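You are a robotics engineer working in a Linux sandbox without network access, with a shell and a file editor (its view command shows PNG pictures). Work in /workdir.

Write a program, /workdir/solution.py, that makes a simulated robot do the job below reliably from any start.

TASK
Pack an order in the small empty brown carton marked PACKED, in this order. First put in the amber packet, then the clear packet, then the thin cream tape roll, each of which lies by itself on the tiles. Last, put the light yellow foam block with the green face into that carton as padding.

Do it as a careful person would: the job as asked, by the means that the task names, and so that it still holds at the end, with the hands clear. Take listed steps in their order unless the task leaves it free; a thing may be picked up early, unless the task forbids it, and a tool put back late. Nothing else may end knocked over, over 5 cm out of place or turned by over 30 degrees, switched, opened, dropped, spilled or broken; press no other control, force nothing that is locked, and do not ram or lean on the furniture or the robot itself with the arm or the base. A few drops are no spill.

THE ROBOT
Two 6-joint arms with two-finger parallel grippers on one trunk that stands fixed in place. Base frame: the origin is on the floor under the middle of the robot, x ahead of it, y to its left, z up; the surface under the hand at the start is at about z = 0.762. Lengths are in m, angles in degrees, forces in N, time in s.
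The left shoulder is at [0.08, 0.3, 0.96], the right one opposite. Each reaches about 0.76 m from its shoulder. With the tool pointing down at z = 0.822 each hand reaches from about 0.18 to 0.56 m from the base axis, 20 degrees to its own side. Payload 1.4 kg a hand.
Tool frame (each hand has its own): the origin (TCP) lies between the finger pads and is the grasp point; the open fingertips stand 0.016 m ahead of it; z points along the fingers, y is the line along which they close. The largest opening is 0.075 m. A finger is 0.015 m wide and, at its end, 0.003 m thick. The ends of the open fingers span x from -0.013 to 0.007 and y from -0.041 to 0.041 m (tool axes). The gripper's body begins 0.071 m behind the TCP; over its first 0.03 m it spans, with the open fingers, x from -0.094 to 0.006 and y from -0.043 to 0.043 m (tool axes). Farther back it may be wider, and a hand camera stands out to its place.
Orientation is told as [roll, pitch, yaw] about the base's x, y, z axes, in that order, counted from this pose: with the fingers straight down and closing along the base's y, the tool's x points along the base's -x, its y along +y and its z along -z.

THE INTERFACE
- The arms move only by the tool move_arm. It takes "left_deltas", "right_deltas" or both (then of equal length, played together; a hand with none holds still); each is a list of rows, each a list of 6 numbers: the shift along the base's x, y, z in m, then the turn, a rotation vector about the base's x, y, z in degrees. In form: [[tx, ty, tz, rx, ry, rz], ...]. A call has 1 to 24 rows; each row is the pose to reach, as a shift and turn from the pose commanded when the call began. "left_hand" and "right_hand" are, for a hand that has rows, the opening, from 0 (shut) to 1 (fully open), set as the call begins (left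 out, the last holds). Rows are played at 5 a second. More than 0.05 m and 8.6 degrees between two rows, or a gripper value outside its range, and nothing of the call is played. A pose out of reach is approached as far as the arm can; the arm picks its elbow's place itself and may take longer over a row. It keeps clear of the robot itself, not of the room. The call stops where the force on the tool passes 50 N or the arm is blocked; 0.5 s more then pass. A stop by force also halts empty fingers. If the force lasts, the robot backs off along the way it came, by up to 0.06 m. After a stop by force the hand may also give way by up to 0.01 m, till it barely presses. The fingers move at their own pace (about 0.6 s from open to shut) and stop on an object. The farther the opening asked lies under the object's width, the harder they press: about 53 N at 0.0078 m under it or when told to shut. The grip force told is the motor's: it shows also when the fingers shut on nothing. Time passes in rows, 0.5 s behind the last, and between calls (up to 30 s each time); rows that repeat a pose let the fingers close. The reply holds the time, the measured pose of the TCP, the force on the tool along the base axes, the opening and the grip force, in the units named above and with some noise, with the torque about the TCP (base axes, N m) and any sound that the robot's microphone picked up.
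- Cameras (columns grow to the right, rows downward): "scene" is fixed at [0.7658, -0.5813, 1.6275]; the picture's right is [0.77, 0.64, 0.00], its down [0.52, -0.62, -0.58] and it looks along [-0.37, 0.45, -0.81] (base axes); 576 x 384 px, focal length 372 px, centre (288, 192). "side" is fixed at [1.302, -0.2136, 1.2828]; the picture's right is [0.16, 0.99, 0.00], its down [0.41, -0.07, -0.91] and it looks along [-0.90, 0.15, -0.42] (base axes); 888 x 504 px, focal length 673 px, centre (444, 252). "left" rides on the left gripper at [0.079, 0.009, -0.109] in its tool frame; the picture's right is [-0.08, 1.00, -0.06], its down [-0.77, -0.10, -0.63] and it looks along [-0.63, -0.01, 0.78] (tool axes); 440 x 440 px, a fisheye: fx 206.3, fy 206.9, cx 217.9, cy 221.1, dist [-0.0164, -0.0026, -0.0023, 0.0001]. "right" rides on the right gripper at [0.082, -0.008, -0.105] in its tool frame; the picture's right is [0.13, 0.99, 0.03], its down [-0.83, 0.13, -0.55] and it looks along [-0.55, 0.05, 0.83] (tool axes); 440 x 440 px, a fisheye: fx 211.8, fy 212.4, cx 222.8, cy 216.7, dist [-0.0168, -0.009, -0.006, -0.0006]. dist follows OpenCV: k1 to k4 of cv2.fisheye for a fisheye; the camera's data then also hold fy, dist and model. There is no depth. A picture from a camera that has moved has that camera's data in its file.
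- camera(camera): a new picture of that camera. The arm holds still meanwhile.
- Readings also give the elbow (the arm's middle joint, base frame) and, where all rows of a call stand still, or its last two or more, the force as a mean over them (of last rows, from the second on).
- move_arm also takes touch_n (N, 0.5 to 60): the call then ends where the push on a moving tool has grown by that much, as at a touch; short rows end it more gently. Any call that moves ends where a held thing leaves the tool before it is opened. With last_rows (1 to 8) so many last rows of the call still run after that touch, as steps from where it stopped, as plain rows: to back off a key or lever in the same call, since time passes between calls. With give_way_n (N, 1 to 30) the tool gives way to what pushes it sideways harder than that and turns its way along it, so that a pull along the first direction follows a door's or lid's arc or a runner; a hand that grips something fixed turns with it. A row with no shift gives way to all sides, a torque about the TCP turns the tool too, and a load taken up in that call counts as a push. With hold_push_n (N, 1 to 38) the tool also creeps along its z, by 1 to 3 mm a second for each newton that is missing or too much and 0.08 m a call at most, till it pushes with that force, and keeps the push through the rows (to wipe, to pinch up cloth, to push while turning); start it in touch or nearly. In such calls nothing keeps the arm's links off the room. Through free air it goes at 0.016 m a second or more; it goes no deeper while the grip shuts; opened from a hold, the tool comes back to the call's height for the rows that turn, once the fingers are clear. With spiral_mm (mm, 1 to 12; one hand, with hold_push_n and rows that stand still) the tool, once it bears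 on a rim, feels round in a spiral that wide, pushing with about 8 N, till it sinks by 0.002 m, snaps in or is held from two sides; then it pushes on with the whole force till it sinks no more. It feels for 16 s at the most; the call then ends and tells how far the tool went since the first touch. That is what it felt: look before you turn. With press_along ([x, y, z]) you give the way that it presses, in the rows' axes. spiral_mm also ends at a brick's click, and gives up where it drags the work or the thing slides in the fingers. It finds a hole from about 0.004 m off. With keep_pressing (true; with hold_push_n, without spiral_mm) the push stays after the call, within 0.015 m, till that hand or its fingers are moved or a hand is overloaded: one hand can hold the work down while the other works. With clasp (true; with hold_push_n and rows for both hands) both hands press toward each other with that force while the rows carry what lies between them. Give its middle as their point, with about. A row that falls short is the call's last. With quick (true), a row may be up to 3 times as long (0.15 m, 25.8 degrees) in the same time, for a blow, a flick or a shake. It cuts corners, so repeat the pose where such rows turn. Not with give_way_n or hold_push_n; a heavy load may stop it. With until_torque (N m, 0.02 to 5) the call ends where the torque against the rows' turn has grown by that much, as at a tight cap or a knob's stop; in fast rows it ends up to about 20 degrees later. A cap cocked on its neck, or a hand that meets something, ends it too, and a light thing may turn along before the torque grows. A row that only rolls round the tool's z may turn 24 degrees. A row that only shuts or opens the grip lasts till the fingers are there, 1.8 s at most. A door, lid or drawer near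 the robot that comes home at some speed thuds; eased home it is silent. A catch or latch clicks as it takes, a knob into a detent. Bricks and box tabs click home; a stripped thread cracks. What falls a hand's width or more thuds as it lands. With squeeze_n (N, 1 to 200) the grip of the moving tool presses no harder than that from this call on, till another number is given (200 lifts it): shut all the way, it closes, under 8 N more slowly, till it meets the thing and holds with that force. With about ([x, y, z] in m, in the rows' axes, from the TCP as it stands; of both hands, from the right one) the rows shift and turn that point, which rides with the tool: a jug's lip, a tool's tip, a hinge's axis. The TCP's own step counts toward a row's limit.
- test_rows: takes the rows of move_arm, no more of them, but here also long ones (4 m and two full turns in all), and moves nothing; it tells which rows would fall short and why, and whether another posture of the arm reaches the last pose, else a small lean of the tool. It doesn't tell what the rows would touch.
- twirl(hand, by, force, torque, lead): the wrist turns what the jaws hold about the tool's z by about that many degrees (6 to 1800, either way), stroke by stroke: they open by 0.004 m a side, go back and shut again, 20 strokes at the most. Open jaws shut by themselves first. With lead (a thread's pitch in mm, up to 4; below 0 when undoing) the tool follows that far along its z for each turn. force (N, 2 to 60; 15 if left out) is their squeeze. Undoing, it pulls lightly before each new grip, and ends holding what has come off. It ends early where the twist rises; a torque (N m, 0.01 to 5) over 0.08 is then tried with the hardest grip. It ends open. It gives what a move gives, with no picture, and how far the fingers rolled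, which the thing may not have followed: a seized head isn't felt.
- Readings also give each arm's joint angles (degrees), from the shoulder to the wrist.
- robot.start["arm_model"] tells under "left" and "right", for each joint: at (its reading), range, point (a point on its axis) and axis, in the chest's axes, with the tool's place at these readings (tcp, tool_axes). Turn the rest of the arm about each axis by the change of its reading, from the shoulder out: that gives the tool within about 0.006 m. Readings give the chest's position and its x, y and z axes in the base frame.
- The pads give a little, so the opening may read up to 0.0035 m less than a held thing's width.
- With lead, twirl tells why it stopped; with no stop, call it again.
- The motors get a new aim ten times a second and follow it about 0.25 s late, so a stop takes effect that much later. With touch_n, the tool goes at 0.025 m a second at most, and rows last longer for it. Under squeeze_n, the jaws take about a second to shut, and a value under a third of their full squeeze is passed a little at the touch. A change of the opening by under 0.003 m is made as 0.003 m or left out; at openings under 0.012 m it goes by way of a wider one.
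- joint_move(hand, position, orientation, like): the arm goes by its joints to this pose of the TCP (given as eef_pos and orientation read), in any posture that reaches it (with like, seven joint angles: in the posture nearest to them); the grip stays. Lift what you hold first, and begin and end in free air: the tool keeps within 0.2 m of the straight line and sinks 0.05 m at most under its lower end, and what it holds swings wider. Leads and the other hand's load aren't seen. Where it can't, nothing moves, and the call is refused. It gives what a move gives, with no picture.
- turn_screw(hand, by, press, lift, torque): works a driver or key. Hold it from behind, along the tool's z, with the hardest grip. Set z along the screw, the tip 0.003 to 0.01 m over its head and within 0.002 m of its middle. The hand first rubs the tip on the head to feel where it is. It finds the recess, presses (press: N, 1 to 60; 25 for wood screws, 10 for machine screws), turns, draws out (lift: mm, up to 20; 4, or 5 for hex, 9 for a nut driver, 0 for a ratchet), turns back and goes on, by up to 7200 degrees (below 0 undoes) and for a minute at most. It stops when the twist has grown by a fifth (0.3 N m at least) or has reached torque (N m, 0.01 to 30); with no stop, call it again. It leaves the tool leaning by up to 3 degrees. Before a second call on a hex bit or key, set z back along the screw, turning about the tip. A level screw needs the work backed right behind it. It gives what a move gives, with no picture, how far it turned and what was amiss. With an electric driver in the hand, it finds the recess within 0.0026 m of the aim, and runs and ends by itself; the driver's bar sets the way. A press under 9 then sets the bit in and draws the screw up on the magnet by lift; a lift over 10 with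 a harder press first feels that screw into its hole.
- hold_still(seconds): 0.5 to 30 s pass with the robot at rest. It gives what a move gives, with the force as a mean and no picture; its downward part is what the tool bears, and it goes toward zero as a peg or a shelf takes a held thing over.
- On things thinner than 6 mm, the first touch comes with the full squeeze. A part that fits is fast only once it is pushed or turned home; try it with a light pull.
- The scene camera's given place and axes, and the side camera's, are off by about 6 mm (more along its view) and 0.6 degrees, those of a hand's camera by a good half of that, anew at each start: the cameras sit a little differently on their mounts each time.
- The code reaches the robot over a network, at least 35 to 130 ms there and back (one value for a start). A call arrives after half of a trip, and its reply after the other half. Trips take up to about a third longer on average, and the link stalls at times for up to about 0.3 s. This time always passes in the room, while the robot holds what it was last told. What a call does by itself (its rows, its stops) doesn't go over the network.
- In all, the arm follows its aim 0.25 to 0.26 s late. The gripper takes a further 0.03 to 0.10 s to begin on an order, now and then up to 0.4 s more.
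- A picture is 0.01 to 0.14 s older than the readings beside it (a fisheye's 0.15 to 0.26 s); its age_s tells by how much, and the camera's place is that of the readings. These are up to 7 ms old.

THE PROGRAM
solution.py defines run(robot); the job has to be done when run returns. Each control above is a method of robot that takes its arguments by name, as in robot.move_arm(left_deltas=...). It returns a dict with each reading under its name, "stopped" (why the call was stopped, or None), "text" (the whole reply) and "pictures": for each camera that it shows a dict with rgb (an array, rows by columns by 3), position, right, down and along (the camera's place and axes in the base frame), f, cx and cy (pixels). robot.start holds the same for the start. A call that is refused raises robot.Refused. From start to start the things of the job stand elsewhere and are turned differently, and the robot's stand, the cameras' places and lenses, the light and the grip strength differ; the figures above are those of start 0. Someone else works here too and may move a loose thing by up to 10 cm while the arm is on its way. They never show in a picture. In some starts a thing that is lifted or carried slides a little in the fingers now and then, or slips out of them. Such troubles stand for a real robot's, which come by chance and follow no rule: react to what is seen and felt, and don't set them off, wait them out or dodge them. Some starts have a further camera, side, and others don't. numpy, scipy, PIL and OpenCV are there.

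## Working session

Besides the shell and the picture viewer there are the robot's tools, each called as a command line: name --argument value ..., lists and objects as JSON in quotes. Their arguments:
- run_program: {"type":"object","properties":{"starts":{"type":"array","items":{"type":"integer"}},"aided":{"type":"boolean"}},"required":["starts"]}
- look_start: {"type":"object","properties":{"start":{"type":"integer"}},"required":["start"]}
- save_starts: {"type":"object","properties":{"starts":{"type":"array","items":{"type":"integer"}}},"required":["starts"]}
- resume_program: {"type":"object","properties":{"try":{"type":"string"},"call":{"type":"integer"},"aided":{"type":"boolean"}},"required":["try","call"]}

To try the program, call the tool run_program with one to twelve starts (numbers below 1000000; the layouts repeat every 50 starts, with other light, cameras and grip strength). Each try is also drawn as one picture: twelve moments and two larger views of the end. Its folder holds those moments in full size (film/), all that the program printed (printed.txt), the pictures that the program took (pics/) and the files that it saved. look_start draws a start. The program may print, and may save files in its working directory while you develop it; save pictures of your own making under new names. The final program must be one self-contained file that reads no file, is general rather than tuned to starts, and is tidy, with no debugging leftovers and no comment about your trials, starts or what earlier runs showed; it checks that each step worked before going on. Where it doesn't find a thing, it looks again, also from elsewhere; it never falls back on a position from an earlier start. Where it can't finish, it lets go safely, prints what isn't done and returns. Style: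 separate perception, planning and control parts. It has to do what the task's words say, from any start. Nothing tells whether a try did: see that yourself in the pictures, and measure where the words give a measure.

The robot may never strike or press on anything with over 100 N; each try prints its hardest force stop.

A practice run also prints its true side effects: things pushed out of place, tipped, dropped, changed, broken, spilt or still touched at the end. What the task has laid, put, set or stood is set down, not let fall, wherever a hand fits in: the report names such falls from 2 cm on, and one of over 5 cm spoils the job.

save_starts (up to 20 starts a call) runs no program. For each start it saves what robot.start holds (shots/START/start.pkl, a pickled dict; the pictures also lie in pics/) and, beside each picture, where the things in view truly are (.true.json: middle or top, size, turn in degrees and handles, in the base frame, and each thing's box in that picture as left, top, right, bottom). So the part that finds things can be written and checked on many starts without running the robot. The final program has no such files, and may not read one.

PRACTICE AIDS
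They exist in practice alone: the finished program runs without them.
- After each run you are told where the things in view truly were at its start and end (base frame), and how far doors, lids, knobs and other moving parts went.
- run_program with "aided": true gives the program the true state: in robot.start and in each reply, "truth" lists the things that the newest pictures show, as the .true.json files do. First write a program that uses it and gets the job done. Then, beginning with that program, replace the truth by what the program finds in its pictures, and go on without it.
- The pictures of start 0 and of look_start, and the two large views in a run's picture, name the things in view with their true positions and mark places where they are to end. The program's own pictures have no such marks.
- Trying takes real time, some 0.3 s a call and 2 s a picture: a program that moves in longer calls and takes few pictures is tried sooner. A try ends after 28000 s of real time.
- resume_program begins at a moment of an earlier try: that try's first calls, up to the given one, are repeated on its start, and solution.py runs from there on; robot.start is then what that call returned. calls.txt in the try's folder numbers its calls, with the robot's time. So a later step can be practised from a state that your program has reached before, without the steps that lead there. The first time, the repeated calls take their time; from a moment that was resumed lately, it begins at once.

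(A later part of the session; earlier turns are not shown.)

```bash
cd /workdir; cat src/a_common.py src/a_kin.py src/b_view.py src/c_level.py
```

```text
"""Pack the amber packet, the clear packet, the tape roll and the foam block into the carton.

Parts: geometry and sizes, perception, planning, control, and the job that ties them together.
Lengths are in m and angles in degrees, in the robot's base frame unless told otherwise.
"""
import copy
import itertools
from dataclasses import dataclass, field, replace

import cv2
import numpy as np
from scipy import ndimage, optimize
from scipy.spatial.transform import Rotation

# ======================================================================================
# Geometry and sizes
# ======================================================================================

HANDS = ("left", "right")
UP = np.array([0.0, 0.0, 1.0])
TOOL_DOWN = np.diag([-1.0, 1.0, -1.0])
MAX_OPENING = 0.075
FINGERTIP = 0.016

AMBER, CLEAR, ROLL, FOAM, CARTON = "amber packet", "clear packet", "tape roll", "foam block", "carton"
ORDER = (AMBER, CLEAR, ROLL, FOAM)
PACKETS = (AMBER, CLEAR)
SIZE = {AMBER: (0.100, 0.066, 0.017), CLEAR: (0.100, 0.066, 0.017),
        ROLL: (0.093, 0.093, 0.014), FOAM: (0.095, 0.065, 0.032)}
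ROLL_WALL = 0.009
CARTON_SIZE = (0.27, 0.21, 0.10)
CARTON_WALL = 0.004


def turn(vector):
    """Rotation matrices of rotation vectors."""
    return Rotation.from_rotvec(vector, degrees=True).as_matrix()


def turn_vector(matrix):
    return Rotation.from_matrix(matrix).as_rotvec(degrees=True)


def turn_about(axis, angle):
    """Rotation matrices about the base axis with this index."""
    return turn(np.multiply.outer(angle, np.eye(3)[axis]))


def heading(angle):
    """Level unit vectors at these angles from the base's x."""
    angle = np.radians(angle)
    return np.stack([np.cos(angle), np.sin(angle), np.zeros_like(angle)], -1)


def bearing(vector):
    return np.degrees(np.arctan2(vector[..., 1], vector[..., 0]))


def wrap(angle, period=360.0):
    return (angle + period / 2) % period - period / 2


def unit(vectors):
    return vectors / np.maximum(np.linalg.norm(vectors, axis=-1, keepdims=True), 1e-12)


def level_distance(a, b):
    return np.linalg.norm((np.asarray(a) - b)[..., :2], axis=-1)


def box_corners(xs, ys, zs):
    return np.array(list(itertools.product(xs, ys, zs)))


def gripper_blocks(opening):
    """The gripper as blocks of eight corners each, in the tool frame."""
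    blocks = [box_corners((-0.094, 0.006), (-0.048, 0.048), (-0.056, -0.082)),
              box_corners((-0.094, -0.014), (-0.030, 0.030), (-0.082, -0.105)),
              box_corners((-0.073, -0.015), (-0.029, 0.029), (-0.105, -0.200))]
    for side in (-1, 1):
        pad = side * opening / 2
        finger = box_corners((-0.013, 0.007), (pad, pad + side * 0.003), (FINGERTIP, FINGERTIP))
        finger[1::2] = box_corners((-0.045, 0.007), (pad, pad + side * 0.024), (-0.050,))
        slide = box_corners((-0.094, 0.007), (pad, pad + side * 0.027), (-0.050, -0.071))
        blocks += [finger, slide]
    return blocks


@dataclass(frozen=True, eq=False)
class Pose:
    """A place and the axes there, as the columns of a matrix."""
    place: np.ndarray
    axes: np.ndarray

    def to_base(self, points):
        return self.place + np.asarray(points) @ self.axes.T

    def to_local(self, points):
        return (np.asarray(points) - self.place) @ self.axes

    def shifted(self, shift):
        return Pose(self.place + shift, self.axes)

    def turned(self, rotation, pivot):
        return Pose(pivot + rotation @ (self.place - pivot), rotation @ self.axes)


def outline_distance(flat, size):
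    """Signed distance of level points from a rectangle of this size around the origin."""
    over = np.abs(flat) - np.asarray(size[:2]) / 2
    x, y = over[..., 0], over[..., 1]
    return np.hypot(np.maximum(x, 0), np.maximum(y, 0)) + np.minimum(np.maximum(x, y), 0)


@dataclass(frozen=True, eq=False)
class Thing:
    """Something that stands upright with the middle of its foot at place; yaw is its length's heading."""
    name: str
    place: np.ndarray
    yaw: float
    size: tuple
    score: float = 0.0
    tint: float = 0.0

    @property
    def pose(self):
        return Pose(self.place, turn_about(2, self.yaw))

    @property
    def top(self):
        return self.place[2] + self.size[2]

    def hull(self, margin=0.0):
        """Points whose convex hull is the thing, grown by the margin."""
        corners = box_corners((-1, 1), (-1, 1), (0, 1))
        if self.name == ROLL:
            corners = np.concatenate([heading(np.arange(0.0, 360, 20)) + z * UP for z in (0, 1)])
        return self.pose.to_base(corners * (np.multiply(self.size, (0.5, 0.5, 1)) + margin))

    def outside(self, points):
        """Signed level distance of points from the outline."""
        flat = self.pose.to_local(points)[..., :2]
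        if self.name == ROLL:
            return np.linalg.norm(flat, axis=-1) - self.size[0] / 2
        return outline_distance(flat, self.size)

    def beside(self, points):
        """Level distance of points from the material: of the roll and the carton, that is the wall."""
        outside = self.outside(points)
        wall = {ROLL: ROLL_WALL, CARTON: CARTON_WALL}.get(self.name, np.inf)
        return np.maximum(outside, -outside - wall)

    def distance(self, points):
        beside, above = self.beside(points), points[..., 2] - self.top
        return np.hypot(np.maximum(beside, 0), np.maximum(above, 0)) + np.minimum(np.maximum(beside, above), 0)


# ---- The arm's kinematics. Its angles: azimuth, shoulder, elbow, wrist pitch, wrist side, roll ----

SHOULDER_OFFSET, UPPER_ARM, FOREARM, WRIST_LINK = 0.02, 0.264, 0.2523, 0.074
STRAIGHT_ELBOW = 13.75
WRIST_IN_TOOL = np.array([-0.044, 0.0, -0.1663])
ANGLE_RANGE = np.array([[-120, -40, 30, -84, -60, -114], [120, 110, 165, 85, 60, 114]])


def tool_axes(azimuth, lean, side, roll):
    """Axes of a tool that leans outward along the azimuth, then sideways, and is then rolled."""
    return turn_about(2, azimuth) @ turn_about(1, -lean) @ turn_about(0, side) @ turn_about(2, roll) @ TOOL_DOWN


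@dataclass(frozen=True, eq=False)
class Linkage:
    """An arm whose joints stand at their motors' angles plus the offsets."""
    foot: np.ndarray
    offsets: np.ndarray = field(default_factory=lambda: np.zeros(6))

    def azimuth(self, places):
        return bearing(places - self.foot)

    def joints(self, angles):
        """The places of shoulder, elbow and the two wrist motors at these motor angles."""
        azimuth, shoulder, elbow, pitch = np.moveaxis(angles + self.offsets, -1, 0)[:4]
        slopes = [np.full_like(shoulder, 90), shoulder, shoulder + elbow - STRAIGHT_ELBOW, shoulder + elbow + pitch]
        slopes = np.radians(np.stack(slopes, -1))[..., None]
        ways = np.sin(slopes) * heading(azimuth)[..., None, :] + np.cos(slopes) * UP
        return self.foot + np.cumsum(ways * np.array([[SHOULDER_OFFSET], [UPPER_ARM], [FOREARM], [WRIST_LINK]]), -2)

    def poses(self, angles):
        """The TCP's places and the tool's axes at these motor angles."""
        azimuth, shoulder, elbow, pitch, side, roll = np.moveaxis(angles + self.offsets, -1, 0)
        axes = tool_axes(azimuth, 180 - shoulder - elbow - pitch, side, roll)
        return self.joints(angles)[..., -1, :] - axes @ WRIST_IN_TOOL, axes

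    def angles(self, places, axes):
        """The motor angles for these tool poses; out of reach, the elbow comes out straight."""
        wrist = places + axes @ WRIST_IN_TOOL - self.foot
        azimuth = bearing(wrist)
        local = turn_about(2, -azimuth) @ axes @ TOOL_DOWN
        slope = np.pi + np.arctan2(local[..., 0, 2], local[..., 2, 2])
        side = -np.arcsin(np.clip(local[..., 1, 2], -1, 1))
        roll = np.arctan2(local[..., 1, 0], local[..., 1, 1])
        out = np.linalg.norm(wrist[..., :2], axis=-1) - SHOULDER_OFFSET - WRIST_LINK * np.sin(slope)
        up = wrist[..., 2] - WRIST_LINK * np.cos(slope)
        stretch = (out ** 2 + up ** 2 - UPPER_ARM ** 2 - FOREARM ** 2) / (2 * UPPER_ARM * FOREARM)
        bend = np.arccos(np.clip(stretch, -1, 1))
        shoulder = np.arctan2(out, up) - np.arctan2(FOREARM * np.sin(bend), UPPER_ARM + FOREARM * np.cos(bend))
        elbow = bend + np.radians(STRAIGHT_ELBOW)
        angles = [azimuth, *np.degrees([shoulder, elbow, slope - shoulder - elbow, side, roll])]
        return np.stack(angles, -1) - self.offsets

    def spare(self, places, axes):
        """Degrees left to the nearest end of a joint's working range; below zero, out of reach."""
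        angles = self.angles(places, axes)
        return np.minimum(angles - ANGLE_RANGE[0], ANGLE_RANGE[1] - angles).min(-1)

    def spine(self, tool):
        """Points along the arm from its foot to the fingers."""
        joints = self.joints(self.angles(tool.place, tool.axes))
        return np.array([self.foot - 0.06 * UP, *joints, *tool.to_base([[-0.04, 0, -0.07], [0, 0, -0.03]])])


AS_READ = {"left": Linkage(np.array([0.06, 0.3, 0.96])), "right": Linkage(np.array([0.06, -0.3, 0.96]))}


# ======================================================================================
# Perception
# ======================================================================================

CLIPPED = 249


class View:
    """A picture with its camera; that of a hand also knows its tool and what the gripper hides."""

    def __init__(self, picture, tool=None, opening=MAX_OPENING):
        self.rgb = np.ascontiguousarray(picture["rgb"], dtype=np.uint8)
        axes = np.array([picture["right"], picture["down"], picture["along"]], float).T
        self.pose = Pose(np.array(picture["position"], float), turn(turn_vector(axes)))
        self.focal = np.array([picture["f"], picture.get("fy", picture["f"])], float)
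        self.centre = np.array([picture["cx"], picture["cy"]], float)
        self.fisheye = picture.get("model") == "fisheye"
        self.dist = np.array(picture.get("dist", np.zeros(4)), float)
        self.tool, self.opening = tool, opening
        self.usable = self._usable_pixels(8)
        self.white = self._tile_colour()
        self.colour = self._against(self.white)

    def _bend(self, angle):
        return angle * np.polyval([*self.dist[3::-1], 1.0], angle ** 2)

    def pixels(self, points):
        """Where points of the room lie in the picture."""
        local = self.pose.to_local(points)
        if not self.fisheye:
            return self.centre + self.focal * local[..., :2] / np.maximum(local[..., 2:], 1e-3)
        radius = np.linalg.norm(local[..., :2], axis=-1, keepdims=True)
        angle = np.minimum(np.arctan2(radius, local[..., 2:]), 1.4)
        return self.centre + self.focal * unit(local[..., :2]) * self._bend(angle)

    def rays(self, pixels):
        """Unit directions in which these pixels look."""
        flat = (np.asarray(pixels, float) - self.centre) / self.focal
        radius = np.linalg.norm(flat, axis=-1, keepdims=True)
        angles = np.linspace(0, 1.25, 126)
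        angle = np.interp(radius, self._bend(angles), angles) if self.fisheye else np.arctan(radius)
        return np.concatenate([unit(flat) * np.sin(angle), np.cos(angle)], -1) @ self.pose.axes.T

    def on_level(self, pixels, z):
        """Where the rays of these pixels meet the level plane at height z."""
        rays = self.rays(pixels)
        return self.pose.place + rays * (z - self.pose.place[2]) / np.minimum(rays[..., 2:], -1e-3)

    def silhouette(self, blocks):
        """Mask of the pixels that convex blocks, each given by its corners, cover."""
        mask = np.zeros(self.rgb.shape[:2], np.uint8)
        for corners in blocks:
            points = (corners[:, None] + corners[None]).reshape(-1, 3) / 2
            outline = np.clip(self.pixels(points), -3000, 3000).round().astype(np.int32)
            cv2.fillConvexPoly(mask, cv2.convexHull(outline), 1)
        return mask > 0

    def without(self, blocks):
        """This view with what these convex blocks cover left out."""
        view = copy.copy(self)
        view.usable = self.usable & ~self.silhouette(blocks)
        return view

    def _usable_pixels(self, margin):
        usable = np.ones(self.rgb.shape[:2], bool)
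        if self.fisheye:
            rows, columns = np.indices(usable.shape)
            usable = np.hypot(columns - self.centre[0], rows - self.centre[1]) < 0.48 * min(usable.shape)
        if self.tool is not None:
            blocks = [self.tool.to_base(block) for block in gripper_blocks(self.opening)]
            usable &= ~grown(self.silhouette(blocks), margin)
        return usable

    def _tile_colour(self):
        """Logarithm of the colour of the tiles, which are most of what is bright in a picture."""
        rgb = self.rgb[self.usable]
        colour = np.log(rgb + np.float32(10))
        grey, sound = colour.mean(-1), rgb.max(-1) < CLIPPED
        low, high = np.percentile(grey, (70, 92))
        low = min(low, np.percentile(grey[sound], 95))
        return np.median(colour[sound & (grey >= low) & (grey <= max(high, low + 0.05))], axis=0)

    def _against(self, white):
        """Logarithms of the colours over this white; a clipped channel counts as the brightest."""
        colour = np.log(self.rgb + np.float32(10)) - white
        return np.where(self.rgb >= CLIPPED, colour.max(-1, keepdims=True), colour)

    def correct(self, tool, mount_shift, white):
        """Move a hand's camera with its tool to the tool's true pose, shift it on its mount, and set its white."""
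        place = tool.to_base(self.tool.to_local(self.pose.place) + mount_shift)
        self.pose = Pose(place, tool.axes @ self.tool.axes.T @ self.pose.axes)
        self.tool, self.white = tool, white
        self.usable, self.colour = self._usable_pixels(4), self._against(white)


def disc(radius):
    return cv2.getStructuringElement(cv2.MORPH_ELLIPSE, (2 * round(radius) + 1,) * 2)


def grown(mask, radius):
    return cv2.dilate(mask.astype(np.uint8), disc(radius)) > 0


def shrunk(mask, radius):
    return ~grown(~mask, radius)


def blurred(image, sigma):
    return cv2.GaussianBlur(np.asarray(image, np.float32), (0, 0), sigma)


def sample(image, pixels):
    """Values of an image between its pixels; zero outside it."""
    image = np.asarray(image, np.float32)
    if image.ndim == 3:
        return np.stack([sample(image[..., i], pixels) for i in range(image.shape[2])], -1)
    return ndimage.map_coordinates(image, [pixels[..., 1], pixels[..., 0]], order=1)


# ---- The tile joints as a spirit level and compass ----

def joint_points(view):
    """Pixels on thin dark lines over an even ground, and the direction across the line at each."""
    colour = blurred(view.colour, 1.2)
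    grey = colour.mean(-1)
    dy, dx = np.gradient(grey)
    xx, xy, yy = (blurred(product, 3.0) for product in (dx * dx, dx * dy, dy * dy))
    straight = np.hypot(xx - yy, 2 * xy) > 0.35 * (xx + yy)
    rows, columns = np.nonzero(shrunk(view.usable, 3) & straight & (grey < blurred(grey, 3.0)))
    angle = np.arctan2(2 * xy, xx - yy)[rows, columns] / 2
    pixels = np.stack([columns, rows], -1).astype(float)
    across = np.stack([np.cos(angle), np.sin(angle)], -1)
    before, here, after = (sample(grey, pixels + step * across) for step in (-1, 0, 1))
    one_side, other_side = (sample(colour, pixels + step * across) for step in (-5, 5))
    depth = np.minimum(one_side.mean(-1), other_side.mean(-1)) - here
    even = np.abs(one_side - other_side).max(-1) < 0.08 + 0.5 * depth
    ground = (one_side + other_side) / 2
    plain = (np.ptp(ground, axis=-1) < 0.25) & (ground.mean(-1) > -1.1)
    keep = (here < before) & (here < after) & (depth > 0.02) & even & plain
    offset = (before - after)[keep] / (2 * (before + after - 2 * here)[keep])
    return pixels[keep] + offset[:, None] * across[keep], across[keep]


def joint_lines(view):
    """The straight joints, each as the rays to its two ends and the number of its pixels."""
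    pixels, across = joint_points(view)
    if len(pixels) < 40:
        return []
    rays = view.rays(pixels)
    normals = unit(np.cross(rays, view.rays(pixels + across[:, ::-1] * (1, -1))))
    first, second = np.random.default_rng(0).integers(len(rays), size=(2, 100000))
    planes = unit(np.cross(rays[first], rays[second]))
    agreement = np.minimum(*(np.abs(np.sum(planes * normals[end], -1)) for end in (first, second)))
    planes = planes[(agreement > 0.995) & (np.linalg.norm(pixels[first] - pixels[second], axis=-1) > 20)][:1500]
    pixel = 1 / view.focal.mean()

    def members(plane):
        return (np.abs(plane @ rays.T) < 1.3 * pixel) & (np.abs(plane @ normals.T) > 0.97)

    votes = members(planes)
    free = np.ones(len(rays), bool)
    lines = []
    for _ in range(min(24, len(planes))):
        on_line = votes[votes[:, free].sum(1).argmax()] & free
        if on_line.sum() < 25:
            break
        for _ in range(3):
            normal, along, _ = np.linalg.eigh(rays[on_line].T @ rays[on_line])[1].T
            on_line |= members(normal) & free
        free &= ~on_line
        reach = 1.7 * np.std(rays[on_line] @ along) * along
        lines.append((unit(rays[on_line].mean(0) + np.array([-reach, reach])), on_line.sum()))
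    return lines


def tile_heading(views):
    """The heading of the tile grid, to within a quarter turn, that most of these views' joints have."""
    headings = np.arange(-45, 45, 0.2)
    support = -1e-6 * np.abs(headings)
    for view in views:
        for ends, count in joint_lines(view):
            support += count * np.exp(-wrap(bearing(np.cross(*ends)) - headings, 90) ** 2 / 4)
    return headings[support.argmax()]


# ---- What an arm's readings are off by ----

class Calibration:
    """Finds a wrist's skew from the tile joints, its camera's seat from the fingertips, and that camera's white."""

    SKEW_SPREAD = np.array([4.0, 1.5, 4.0])
    SKEW_TO_OFFSETS = np.array([[0, 0, -0.5, 1.5, 0, 0], [0, 0, 0, 0, 1, 0], [0, 0, 0, 0, 0, 1]])
    MOUNT_SPREAD = 0.0035
    ENOUGH_VIEWS = 6

    def __init__(self, hand, home, grid_heading):
        self.as_read = self.linkage = AS_READ[hand]
        self.home = self.as_read.angles(home.place, home.axes)
        self.directions = turn_about(2, grid_heading).T
        self.lines = []
        self.mount_shifts = box_corners(*[np.arange(-0.009, 0.0091, 0.00075)] * 3)
        self.finger_contrasts = []
        self.mount_shift = np.zeros(3)
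        self.whites = []

    def learn(self, view):
        """Take in a view from well above the table, placed as the motors read it."""
        if len(self.whites) == self.ENOUGH_VIEWS:
            return
        self.whites.append(view.white)
        angles = self.as_read.angles(view.tool.place, view.tool.axes)
        self.lines += [(angles, ends @ view.tool.axes, count) for ends, count in joint_lines(view)]
        if self.lines:
            offsets = self._fit_skew() @ self.SKEW_TO_OFFSETS
            drift = self.as_read.poses(self.home + offsets)[0] - self.as_read.poses(self.home)[0]
            self.linkage = Linkage(self.as_read.foot - drift, offsets)
        if view.opening > MAX_OPENING - 0.002 and len(self.finger_contrasts) < 4:
            self.finger_contrasts.append(self._finger_contrast(view))
            unlikely = np.sum((self.mount_shifts / self.MOUNT_SPREAD) ** 2, -1)
            self.mount_shift = self.mount_shifts[np.argmax(np.mean(self.finger_contrasts, 0) - 0.003 * unlikely)]

    def correct(self, view):
        view.correct(self.true_pose(view.tool), self.mount_shift, np.median(self.whites, axis=0))

    def true_pose(self, reading):
        return Pose(*self.linkage.poses(self.as_read.angles(reading.place, reading.axes)))

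    def readings(self, places, axes):
        """What the motors read at these true poses."""
        return self.as_read.poses(self.linkage.angles(places, axes))

    def _fit_skew(self):
        """The wrist's pitch, side and roll errors at which most lines run along the room's axes."""
        angles, ends, counts = map(np.array, zip(*self.lines))
        noise = np.hypot(0.017 / np.sqrt(counts), 0.003)

        def cost(skews, tolerance):
            axes = self.as_read.poses((angles + (skews @ self.SKEW_TO_OFFSETS)[:, None]).reshape(-1, 6))[1]
            directions = self.directions @ axes.reshape(len(skews), -1, 3, 3)
            planes = unit(np.cross(ends.mean(1)[:, None], directions))
            misses = (np.abs(np.sum(planes * ends[:, :1], -1)).min(-1) / noise) ** 2
            return np.sum(misses / (1 + misses / tolerance ** 2), -1) + np.sum((skews / self.SKEW_SPREAD) ** 2, -1)

        skews = box_corners(np.arange(-12, 13, 1.5), np.arange(-6, 7, 1.5), np.arange(-12, 13, 1.5))
        best = skews[cost(skews, 3.5).argmin()]
        for step in (0.6, 0.15):
            skews = best + step * box_corners(*[range(-3, 4)] * 3)
            best = skews[cost(skews, 2.0).argmin()]
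        return best

    def _finger_contrast(self, view):
        """For each mount shift, how much darker the picture is inside the fingertips' outline than outside."""
        shares = np.linspace(0.0, 1.0, 8)[:, None]
        tip, back, pad = np.array([[0.003, 0.0015, FINGERTIP], [0.005, 0.0125, -0.014], [-0.014, 0.0, -0.002]])
        edges = np.concatenate([tip + shares * (back - tip), tip + shares * (pad - tip)])
        outward = np.repeat([[0.0005, 0.0015, 0.0], [0.0, -0.0015, 0.0]], len(shares), axis=0)
        edges, outward = np.vstack([edges + outward / 2, [tip] * 4]), np.vstack([outward, [[0.002, 0, 0]] * 4])
        grey, contrast = view.colour.mean(-1), []
        for side in (-1, 1):
            outer, inner = ((edges + way * outward + (0, view.opening / 2, 0)) * (1, side, 1) for way in (1, -1))
            outer, inner = (sample(grey, view.pixels(view.tool.to_base(points - self.mount_shifts[:, None])))
                            for points in (outer, inner))
            contrast.append(np.clip(outer - inner, -0.2, 0.8).mean(-1))
        return np.mean(contrast, 0)
```

```bash
cd /workdir; cat src/d_carton.py
```

```text
# ---- Blocks, found by their outline in a map of their colour ----

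def ramp(value, low, high):
    return np.clip((value - low) / (high - low), 0, 1)


def brownness(view):
    red, green, blue = np.moveaxis(blurred(view.colour, 0.8), -1, 0)
    return ramp(red - blue, 0.12, 0.45) * ramp(red - green, 0.02, 0.10)


def block_edges(count):
    """Points on the edges of a unit block that stands on the origin, and the two faces' normals at each."""
    points, faces = [], []
    for axis, first, second in itertools.product(range(3), (-1, 1), (-1, 1)):
        along, one, other = np.roll(np.eye(3), -axis, axis=0)
        for share in (np.arange(count) + 0.5) / count - 0.5:
            points.append(0.95 * share * along + (first * one + second * other + UP) / 2)
            faces.append([first * one, second * other])
    return np.array(points), np.array(faces)


def outline_points(view, block, count):
    """Points on the block's outline as this view has it, and the way out of the outline at each."""
    points, faces = block_edges(count)
    points, faces = block.pose.to_base(points * block.size), faces @ block.pose.axes.T
    sight = view.pose.place - points
    facing = np.einsum("nfk,nk->nf", faces, sight) > 0
    outward = np.cross(np.cross(faces[:, 0], faces[:, 1]), unit(sight))
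    outward *= np.sign(np.sum(outward * faces.sum(1), -1, keepdims=True))
    on_outline = (facing[:, 0] != facing[:, 1]) & (np.linalg.norm(outward, axis=-1) > 0.5)
    return points[on_outline], unit(outward[on_outline])


def outline_contrast(view, shade, block, shifts, margin):
    """For each shift of the block, how much of its outline in sight has the shade inside and not outside."""
    points, outward = outline_points(view, block, 4)
    enough = len(points) * (0.4 if block.name == CARTON and view.tool else 0.7)
    inner, outer = (view.pixels(points + way * margin * outward + shifts[:, None]) for way in (-1, 1))
    seen = sample(view.usable, inner) * sample(view.usable, outer)
    return np.sum(seen * (sample(shade, inner) - sample(shade, outer)), -1) / np.maximum(seen.sum(-1), enough)


def search_block(shaded_views, block, places, margin):
    """The block at that one of the places, and at that yaw, where its outline shows best."""
    best = replace(block, score=-1.0)
    cells = np.floor(places[:, :2] / 0.12)
    for cell, yaw in itertools.product(np.unique(cells, axis=0), np.arange(0.0, 180, 7.5)):
        near = places[(cells == cell).all(-1)]
        trial = replace(block, place=near.mean(0), yaw=yaw)
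        scores = np.mean([outline_contrast(view, shade, trial, near - trial.place, margin)
                          for view, shade in shaded_views], 0)
        if scores.max() > best.score:
            best = replace(trial, place=near[scores.argmax()], score=scores.max())
    return best


def match_edges(view, shade, points, outward, reach):
    """Which outline points have the shade fall off near them, and the normals of those planes of sight."""
    pixels = view.pixels(points)
    across = (view.pixels(points + 0.001 * outward) - pixels) / 0.001
    scale = np.linalg.norm(across, axis=-1, keepdims=True) + 1e-6
    shifts = np.linspace(-1, 1, 41) * (reach + 2 / scale)
    line = pixels[:, None] + shifts[..., None] * across[:, None]
    inner, outer = (line + step * (across / scale)[:, None] for step in (-1.5, 1.5))
    clear = (sample(view.usable, inner) > 0.9) & (sample(view.usable, outer) > 0.9)
    fall = (sample(shade, inner) - sample(shade, outer)) * clear
    peak = np.take_along_axis(shifts, fall.argmax(-1)[:, None], -1)
    weights = np.maximum(fall - 0.5 * fall.max(-1, keepdims=True), 0) * (np.abs(shifts - peak) * scale < 3)
    found = (fall.max(-1) > 0.35) & (clear.mean(-1) > 0.75)
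    shift = np.sum(weights * shifts, -1, keepdims=True)[found] / weights[found].sum(-1, keepdims=True)
    sight = unit(points[found] + (shift - 0.7 / scale[found]) * outward[found] - view.pose.place)
    return found, unit(outward[found] - sight * np.sum(sight * outward[found], -1, keepdims=True))


def fit_block(shaded_views, block, reach, height_spread, size_spread=0.0):
    """The block moved, turned and resized till its outline lies on the shade's edges."""
    spread = np.array([reach, reach, height_spread, 10.0, size_spread, size_spread, size_spread])

    def changed(change):
        change = change * spread
        return replace(block, place=block.place + change[:3], yaw=block.yaw + change[3],
                       size=tuple(block.size * (1 + change[4:])))

    def misses(change, matches, tolerance):
        trial = changed(change)
        gaps = np.concatenate([np.sum((trial.pose.to_base(points * trial.size) - eye) * normals, -1)
                               for eye, points, normals in matches])
        return np.concatenate([gaps / np.sqrt(1 + (gaps / tolerance) ** 2) / 0.003, change])

    change = np.zeros(len(spread))
    for step in np.geomspace(reach, 0.004, 4):
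        trial, matches = changed(change), []
        for view, shade in shaded_views:
            points, outward = outline_points(view, trial, 10)
            found, normals = match_edges(view, shade, points, outward, step)
            matches.append((view.pose.place, trial.pose.to_local(points[found]) / trial.size, normals))
        change = optimize.least_squares(misses, change, args=(matches, step), max_nfev=10).x
    block = changed(change)
    margin = 0.04 * min(block.size[:2]) + 0.002
    score = np.mean([outline_contrast(view, shade, block, np.zeros((1, 3)), margin) for view, shade in shaded_views])
    return replace(block, score=score)


def find_carton(views, table, size):
    """The carton, sought over the whole of the table within reach."""
    shaded_views = [(view, brownness(view)) for view in views]
    places = box_corners(np.arange(0.25, 0.85, 0.015), np.arange(-0.55, 0.55, 0.015), [table])
    middles = places + UP * size[2] / 2
    brown = np.mean([sample(blurred(shade, 4), view.pixels(middles)) for view, shade in shaded_views], 0)
    carton = Thing(CARTON, places[0], 0.0, size)
    carton = search_block(shaded_views, carton, places[brown >= 0.45 * brown.max()], 0.018)
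    return fit_block(shaded_views, carton, 0.025, 0.002)


def fullness(view, carton):
    """The area in the carton that is less red than its bare floor, weighted by how much less."""
    cell = 0.003
    xs, ys = (np.arange(0.008 - side / 2, side / 2 - 0.008, cell) for side in carton.size[:2])
    pixels = view.pixels(carton.pose.to_base(box_corners(xs, ys, [0.02])))
    seen = (sample(view.usable, pixels) > 0.9) & (carton.outside(view.on_level(pixels, carton.top)) < -0.008)
    if not seen.any():
        return 0.0
    red, green, _ = sample(blurred(view.colour, 1.2), pixels[seen]).T
    paler = np.percentile(red - green, 65) - (red - green)
    return np.sum(paler[paler > 0.06]) * cell ** 2
```

```bash
cd /workdir; cat src/e_things.py
```

```text
# ---- The things on the table, found in a view from above ----

LEAST_SCORE = {AMBER: 0.5, CLEAR: 0.5, ROLL: 0.3, FOAM: 0.6, CARTON: 0.65}
AMBER_TINT = 0.22


class TopView:
    """A view's colours on a level square, less the colour of the bare ground around each spot."""

    CELL = 0.002

    def __init__(self, view, middle, half_side, hiding):
        steps = np.arange(-half_side, half_side, self.CELL)
        self.points = middle + np.stack([*np.meshgrid(steps, steps), np.zeros((len(steps),) * 2)], -1)
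        pixels = view.pixels(self.points)
        hidden = view.silhouette([thing.hull(0.004) for thing in hiding])
        sight = view.pose.place - self.points
        sharp = sight[..., 2] / np.sum(sight ** 2, -1) * view.focal.mean() > 1 / 0.0055
        self.seen = (sample(view.usable & ~hidden, pixels) > 0.9) & sharp
        colour = sample(view.colour, pixels)
        self.pale = self.seen & (colour.mean(-1) > -0.75) & (np.ptp(colour, axis=-1) < 0.22)
        self.colour = (colour - self._ground(colour)) * self.seen[..., None]
        red, green, blue = np.moveaxis(self.colour, -1, 0)
        self.yellow, self.green, self.grey = green - blue, green - red, self.colour.mean(-1)

    def _ground(self, colour):
        weights = self.pale.astype(np.float32)
        for sigma, tolerance in ((0.06, 0.06), (0.04, 0.04), (0.025, 0.04)):
            ground = wide_blur(colour * weights[..., None], sigma / self.CELL)
            ground /= wide_blur(weights, sigma / self.CELL)[..., None] + 1e-4
            tint = np.ptp(blurred((colour - ground) * self.seen[..., None], 2), axis=-1)
            weights = self.pale * np.exp(-(tint / tolerance) ** 2)
        return ground

    def round_mean(self, image, inner, outer):
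        """The mean over what is seen of a ring with these radii around each spot."""
        steps = np.arange(-round(outer / self.CELL), round(outer / self.CELL) + 1) * self.CELL
        radius = np.hypot(*np.meshgrid(steps, steps))
        kernel = ((radius >= inner) & (radius <= outer)).astype(np.float32)
        total, seen = (cv2.filter2D(np.float32(part), -1, kernel / kernel.sum(), borderType=cv2.BORDER_CONSTANT)
                       for part in (image * self.seen, self.seen))
        return total / np.maximum(seen, 0.5)

    def peaks(self, score, least):
        """The cells where the score has a peak above this value, best first."""
        cells = np.argwhere((score > least) & (score == ndimage.maximum_filter(score, 25)))
        return [tuple(cell) for cell in cells[np.argsort(-score[tuple(cells.T)])][:12]]

    def solid(self, mask, area):
        """The largest solid piece of the mask within the area."""
        solid = ndimage.binary_fill_holes(shrunk(grown(mask & self.seen & area, 2), 2))
        labels, count = ndimage.label(grown(shrunk(solid, 3), 3))
        return labels == 1 + np.argmax(np.bincount(labels.ravel(), minlength=count + 2)[1:])

    def rectangle(self, patch):
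        """Yaw, length and width of the least rectangle round a patch."""
        _, sides, angle = cv2.minAreaRect(cv2.findNonZero(patch.astype(np.uint8)))
        return angle + 90.0 * (sides[1] > sides[0]), max(sides) * self.CELL, min(sides) * self.CELL

    def wholeness(self, patch):
        """How much of a patch's border is in sight."""
        return self.seen[grown(patch, 3) & ~patch].mean()

    def at(self, image, points):
        return sample(image, (points - self.points[0, 0])[..., :2] / self.CELL)


def wide_blur(image, sigma):
    small = cv2.resize(np.float32(image), None, fx=0.25, fy=0.25, interpolation=cv2.INTER_AREA)
    return cv2.resize(blurred(small, sigma / 4), image.shape[1::-1])


def within(value, low, high, slack):
    """One from low to high, falling to zero over the slack on either side."""
    return ramp(min(value - low, high - value), -slack, 0)


def mottle(grey):
    """How much the brightness varies around each spot even in the direction where it varies least."""
    dy, dx = np.gradient(blurred(grey, 0.7))
    xx, xy, yy = (blurred(product, 2) for product in (dx * dx, dx * dy, dy * dy))
    return np.sqrt(np.maximum(xx + yy - np.hypot(xx - yy, 2 * xy), 0) / 2)


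def packet_of(top, patch, z):
    """The packet that a patch would be, scored by its size, colour, mottle and bare surroundings."""
    core, border = shrunk(patch, 2) & shrunk(top.seen, 4), grown(patch, 9) & ~grown(patch, 3) & top.seen
    if min(core.sum(), border.sum()) < 100:
        return None
    yaw, length, width = top.rectangle(patch)
    yellow, red = np.percentile(top.yellow[patch], 75), -np.median(top.green[patch])
    name = AMBER if yellow + red > AMBER_TINT else CLEAR
    spots = mottle(top.grey)
    score = np.prod([within(length, 0.084, 0.125, 0.022), within(width, 0.030, 0.082, 0.016),
                     within(yellow, 0.065, 0.45, 0.035),
                     within(red / max(yellow, 0.01), -0.1, 0.7 if name == AMBER else 0.5, 0.5),
                     ramp(np.median(spots[core]) / (np.median(spots[border]) + 1e-4), 1.5, 4.0),
                     within(np.percentile(top.grey[core], 20) - np.median(top.grey[border]), -1.3, -0.2, 0.2),
                     ramp((top.pale & (top.yellow < yellow / 3))[border].mean(), 0.4, 0.75),
                     top.wholeness(patch)])
    return Thing(name, np.append(top.points[patch].mean(0)[:2], z), yaw, SIZE[name], score, yellow + red)


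def find_packets(view, middle, half_side, hiding):
    """Packets, flat or crumpled, are tinted and mottled patches; the amber one is tinted far more."""
    top = TopView(view, middle + 0.008 * UP, half_side, hiding)
    yellow = blurred(top.yellow, 1.2)
    tinted = ramp(yellow, 0.015, 0.06) + ramp(yellow, 0.11, 0.22)
    found = []
    for cell in top.peaks(top.round_mean(tinted, 0, 0.034) - top.round_mean(tinted, 0.052, 0.07), 0.2):
        near = level_distance(top.points, top.points[cell])
        for share in (0.3, 0.5):
            patch = top.solid(yellow > share * np.percentile(yellow[near < 0.04], 90), near < 0.07)
            packet = packet_of(top, patch, middle[2])
            if packet and packet.score > LEAST_SCORE[packet.name]:
                found.append(packet)
                break
    return found


def name_packets(packets, expected):
    """Of two unlike packets the more tinted is amber; else its tint tells, and which one was last seen there."""
    if AMBER not in expected:
        return [replace(packet, name=CLEAR) for packet in packets]
    tints, named = sorted(packet.tint for packet in packets[:2]), []
    for packet in packets:
        if tints[-1] > 1.5 * tints[0] > 0:
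            limit = np.sqrt(tints[0] * tints[-1]) / AMBER_TINT
        else:
            limit = np.prod([factor for name, factor in ((AMBER, 0.75), (CLEAR, 1.33))
                             if expected.get(name) and level_distance(expected[name].place, packet.place) < 0.05])
        named.append(replace(packet, name=AMBER if packet.tint > AMBER_TINT * np.clip(limit, 0.75, 1.6) else CLEAR))
    return named


def find_rolls(view, middle, half_side, hiding):
    """The roll is a cream ring of its size with paler ground inside and outside."""
    radius, height = (SIZE[ROLL][0] - ROLL_WALL) / 2, SIZE[ROLL][2]
    top = TopView(view, middle + height / 2 * UP, half_side, hiding)
    cream = ramp(top.yellow, 0.03, 0.15)
    beside = np.maximum(top.round_mean(cream, 0, radius - 0.014), top.round_mean(cream, radius + 0.014, radius + 0.022))
    ways, radii = heading(np.arange(0.0, 360, 10)), radius + np.arange(-0.018, 0.0181, 0.002)
    found = []
    for cell in top.peaks(top.round_mean(cream, radius - 0.004, radius + 0.004) - beside, 0.3):
        place = top.points[cell]
        spokes = place + ways[:, None] * radii[:, None]
        profile, seen = top.at(cream, spokes), top.at(top.seen, spokes).min(-1) > 0.9
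        crisp = seen & (profile[:, 6:-6].max(-1) - profile[:, [0, -1]].max(-1) > 0.4)
        if crisp.sum() < max(10, 0.6 * seen.sum()):
            continue
        misses = profile[crisp] @ radii / profile[crisp].sum(-1) - radius
        shift = np.linalg.lstsq(ways[crisp, :2], misses, rcond=None)[0]
        found.append(Thing(ROLL, np.append(place[:2] + shift, middle[2]), 0.0, SIZE[ROLL], crisp.mean()))
    return found


def foaminess(view):
    """The foam's green face and yellow body."""
    red, green, blue = np.moveaxis(blurred(view.colour, 0.8), -1, 0)
    face = ramp(2 * green - red - blue, 0.1, 0.4)
    body = ramp(green - blue, 0.12, 0.4) * ramp((green - blue) - 1.5 * (red - green), 0.0, 0.1)
    return np.maximum(face, body)


def find_foams(view, middle, half_side, hiding):
    """The foam is a green and yellow block of its size, lying on any of its faces."""
    length, width, height = SIZE[FOAM]
    top = TopView(view, middle + height / 2 * UP, half_side, hiding)
    view = view.without([thing.hull(0.002) for thing in hiding])
    shaded_views = [(view, foaminess(view))]
    foamy = sample(shaded_views[0][1], view.pixels(top.points))
    on_tiles = top.round_mean(top.pale, 0.075, 0.095) > 0.4 * top.round_mean(top.seen, 0.075, 0.095)
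    found = []
    for cell in top.peaks((top.round_mean(foamy, 0, 0.045) - top.round_mean(foamy, 0.075, 0.095)) * on_tiles, 0.25):
        near = np.arange(-0.024, 0.025, 0.006)
        places = top.points[cell] + box_corners(near, near, [-height / 2])
        fits = []
        for size in ((length, width, height), (length, height, width), (width, height, length)):
            rough = search_block(shaded_views, Thing(FOAM, middle, 0.0, size), places, 0.007)
            fits.append(fit_block(shaded_views, rough, 0.008, 0.004))
        found.append(max(fits, key=lambda fit: fit.score + 0.1 * (fit.size[2] == height)))
    return found


def find_things(view, middle, half_side, carton, expected):
    """The best sighting of each expected thing on the table around the middle.

    expected gives, by name, how each was last seen, or None.
    """
    found = []
    for finder, most in ((find_rolls, 1), (find_foams, 1), (find_packets, 3)):
        kept = []
        for thing in sorted(finder(view, middle, half_side, [carton, *found]), key=lambda thing: -thing.score):
            if thing.score > LEAST_SCORE[thing.name] and all(other.outside(thing.place) > 0 for other in kept):
                kept.append(thing)
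        found += name_packets(kept[:most], expected) if finder is find_packets else kept[:most]
    return {thing.name: thing for thing in reversed(found) if thing.name in expected}


# ---- What has changed from one view to the next ----

def has_moved(carton, before, after):
    """Whether the carton's outline has left the place that it had in the earlier view of a fixed camera."""
    carton = fit_block([(before, brownness(before))], carton, 0.03, 0.005)
    both = copy.copy(before)
    both.usable = before.usable & after.usable
    then, now = (outline_contrast(both, brownness(view), carton, np.zeros((1, 3)), 0.012)[0]
                 for view in (before, after))
    trace(f"outline {then:.2f} {now / then:.2f}")
    return now < 0.8 * then


def came_along(block, before, after):
    """Whether what shows in a block of the tool frame kept its place in the picture when the hand swung aside."""
    area = before.silhouette([before.tool.to_base(block)]) & shrunk(before.usable, 12)
    one, other = (blurred(view.colour.mean(-1), 1.0) for view in (before, after))
    marks = cv2.goodFeaturesToTrack(one, 100, 0.002, 7, mask=np.uint8(area))
    steady = 0
    for mark in [] if marks is None else marks[:, 0].tolist():
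        patch, window = cv2.getRectSubPix(one, (17, 17), mark), cv2.getRectSubPix(other, (137, 137), mark)
        _, likeness, _, corner = cv2.minMaxLoc(cv2.matchTemplate(window, patch, cv2.TM_CCOEFF_NORMED))
        steady += likeness > 0.8 and np.hypot(corner[0] - 60, corner[1] - 60) <= 5
    trace(f"steadiness {steady}")
    return steady >= 4
```

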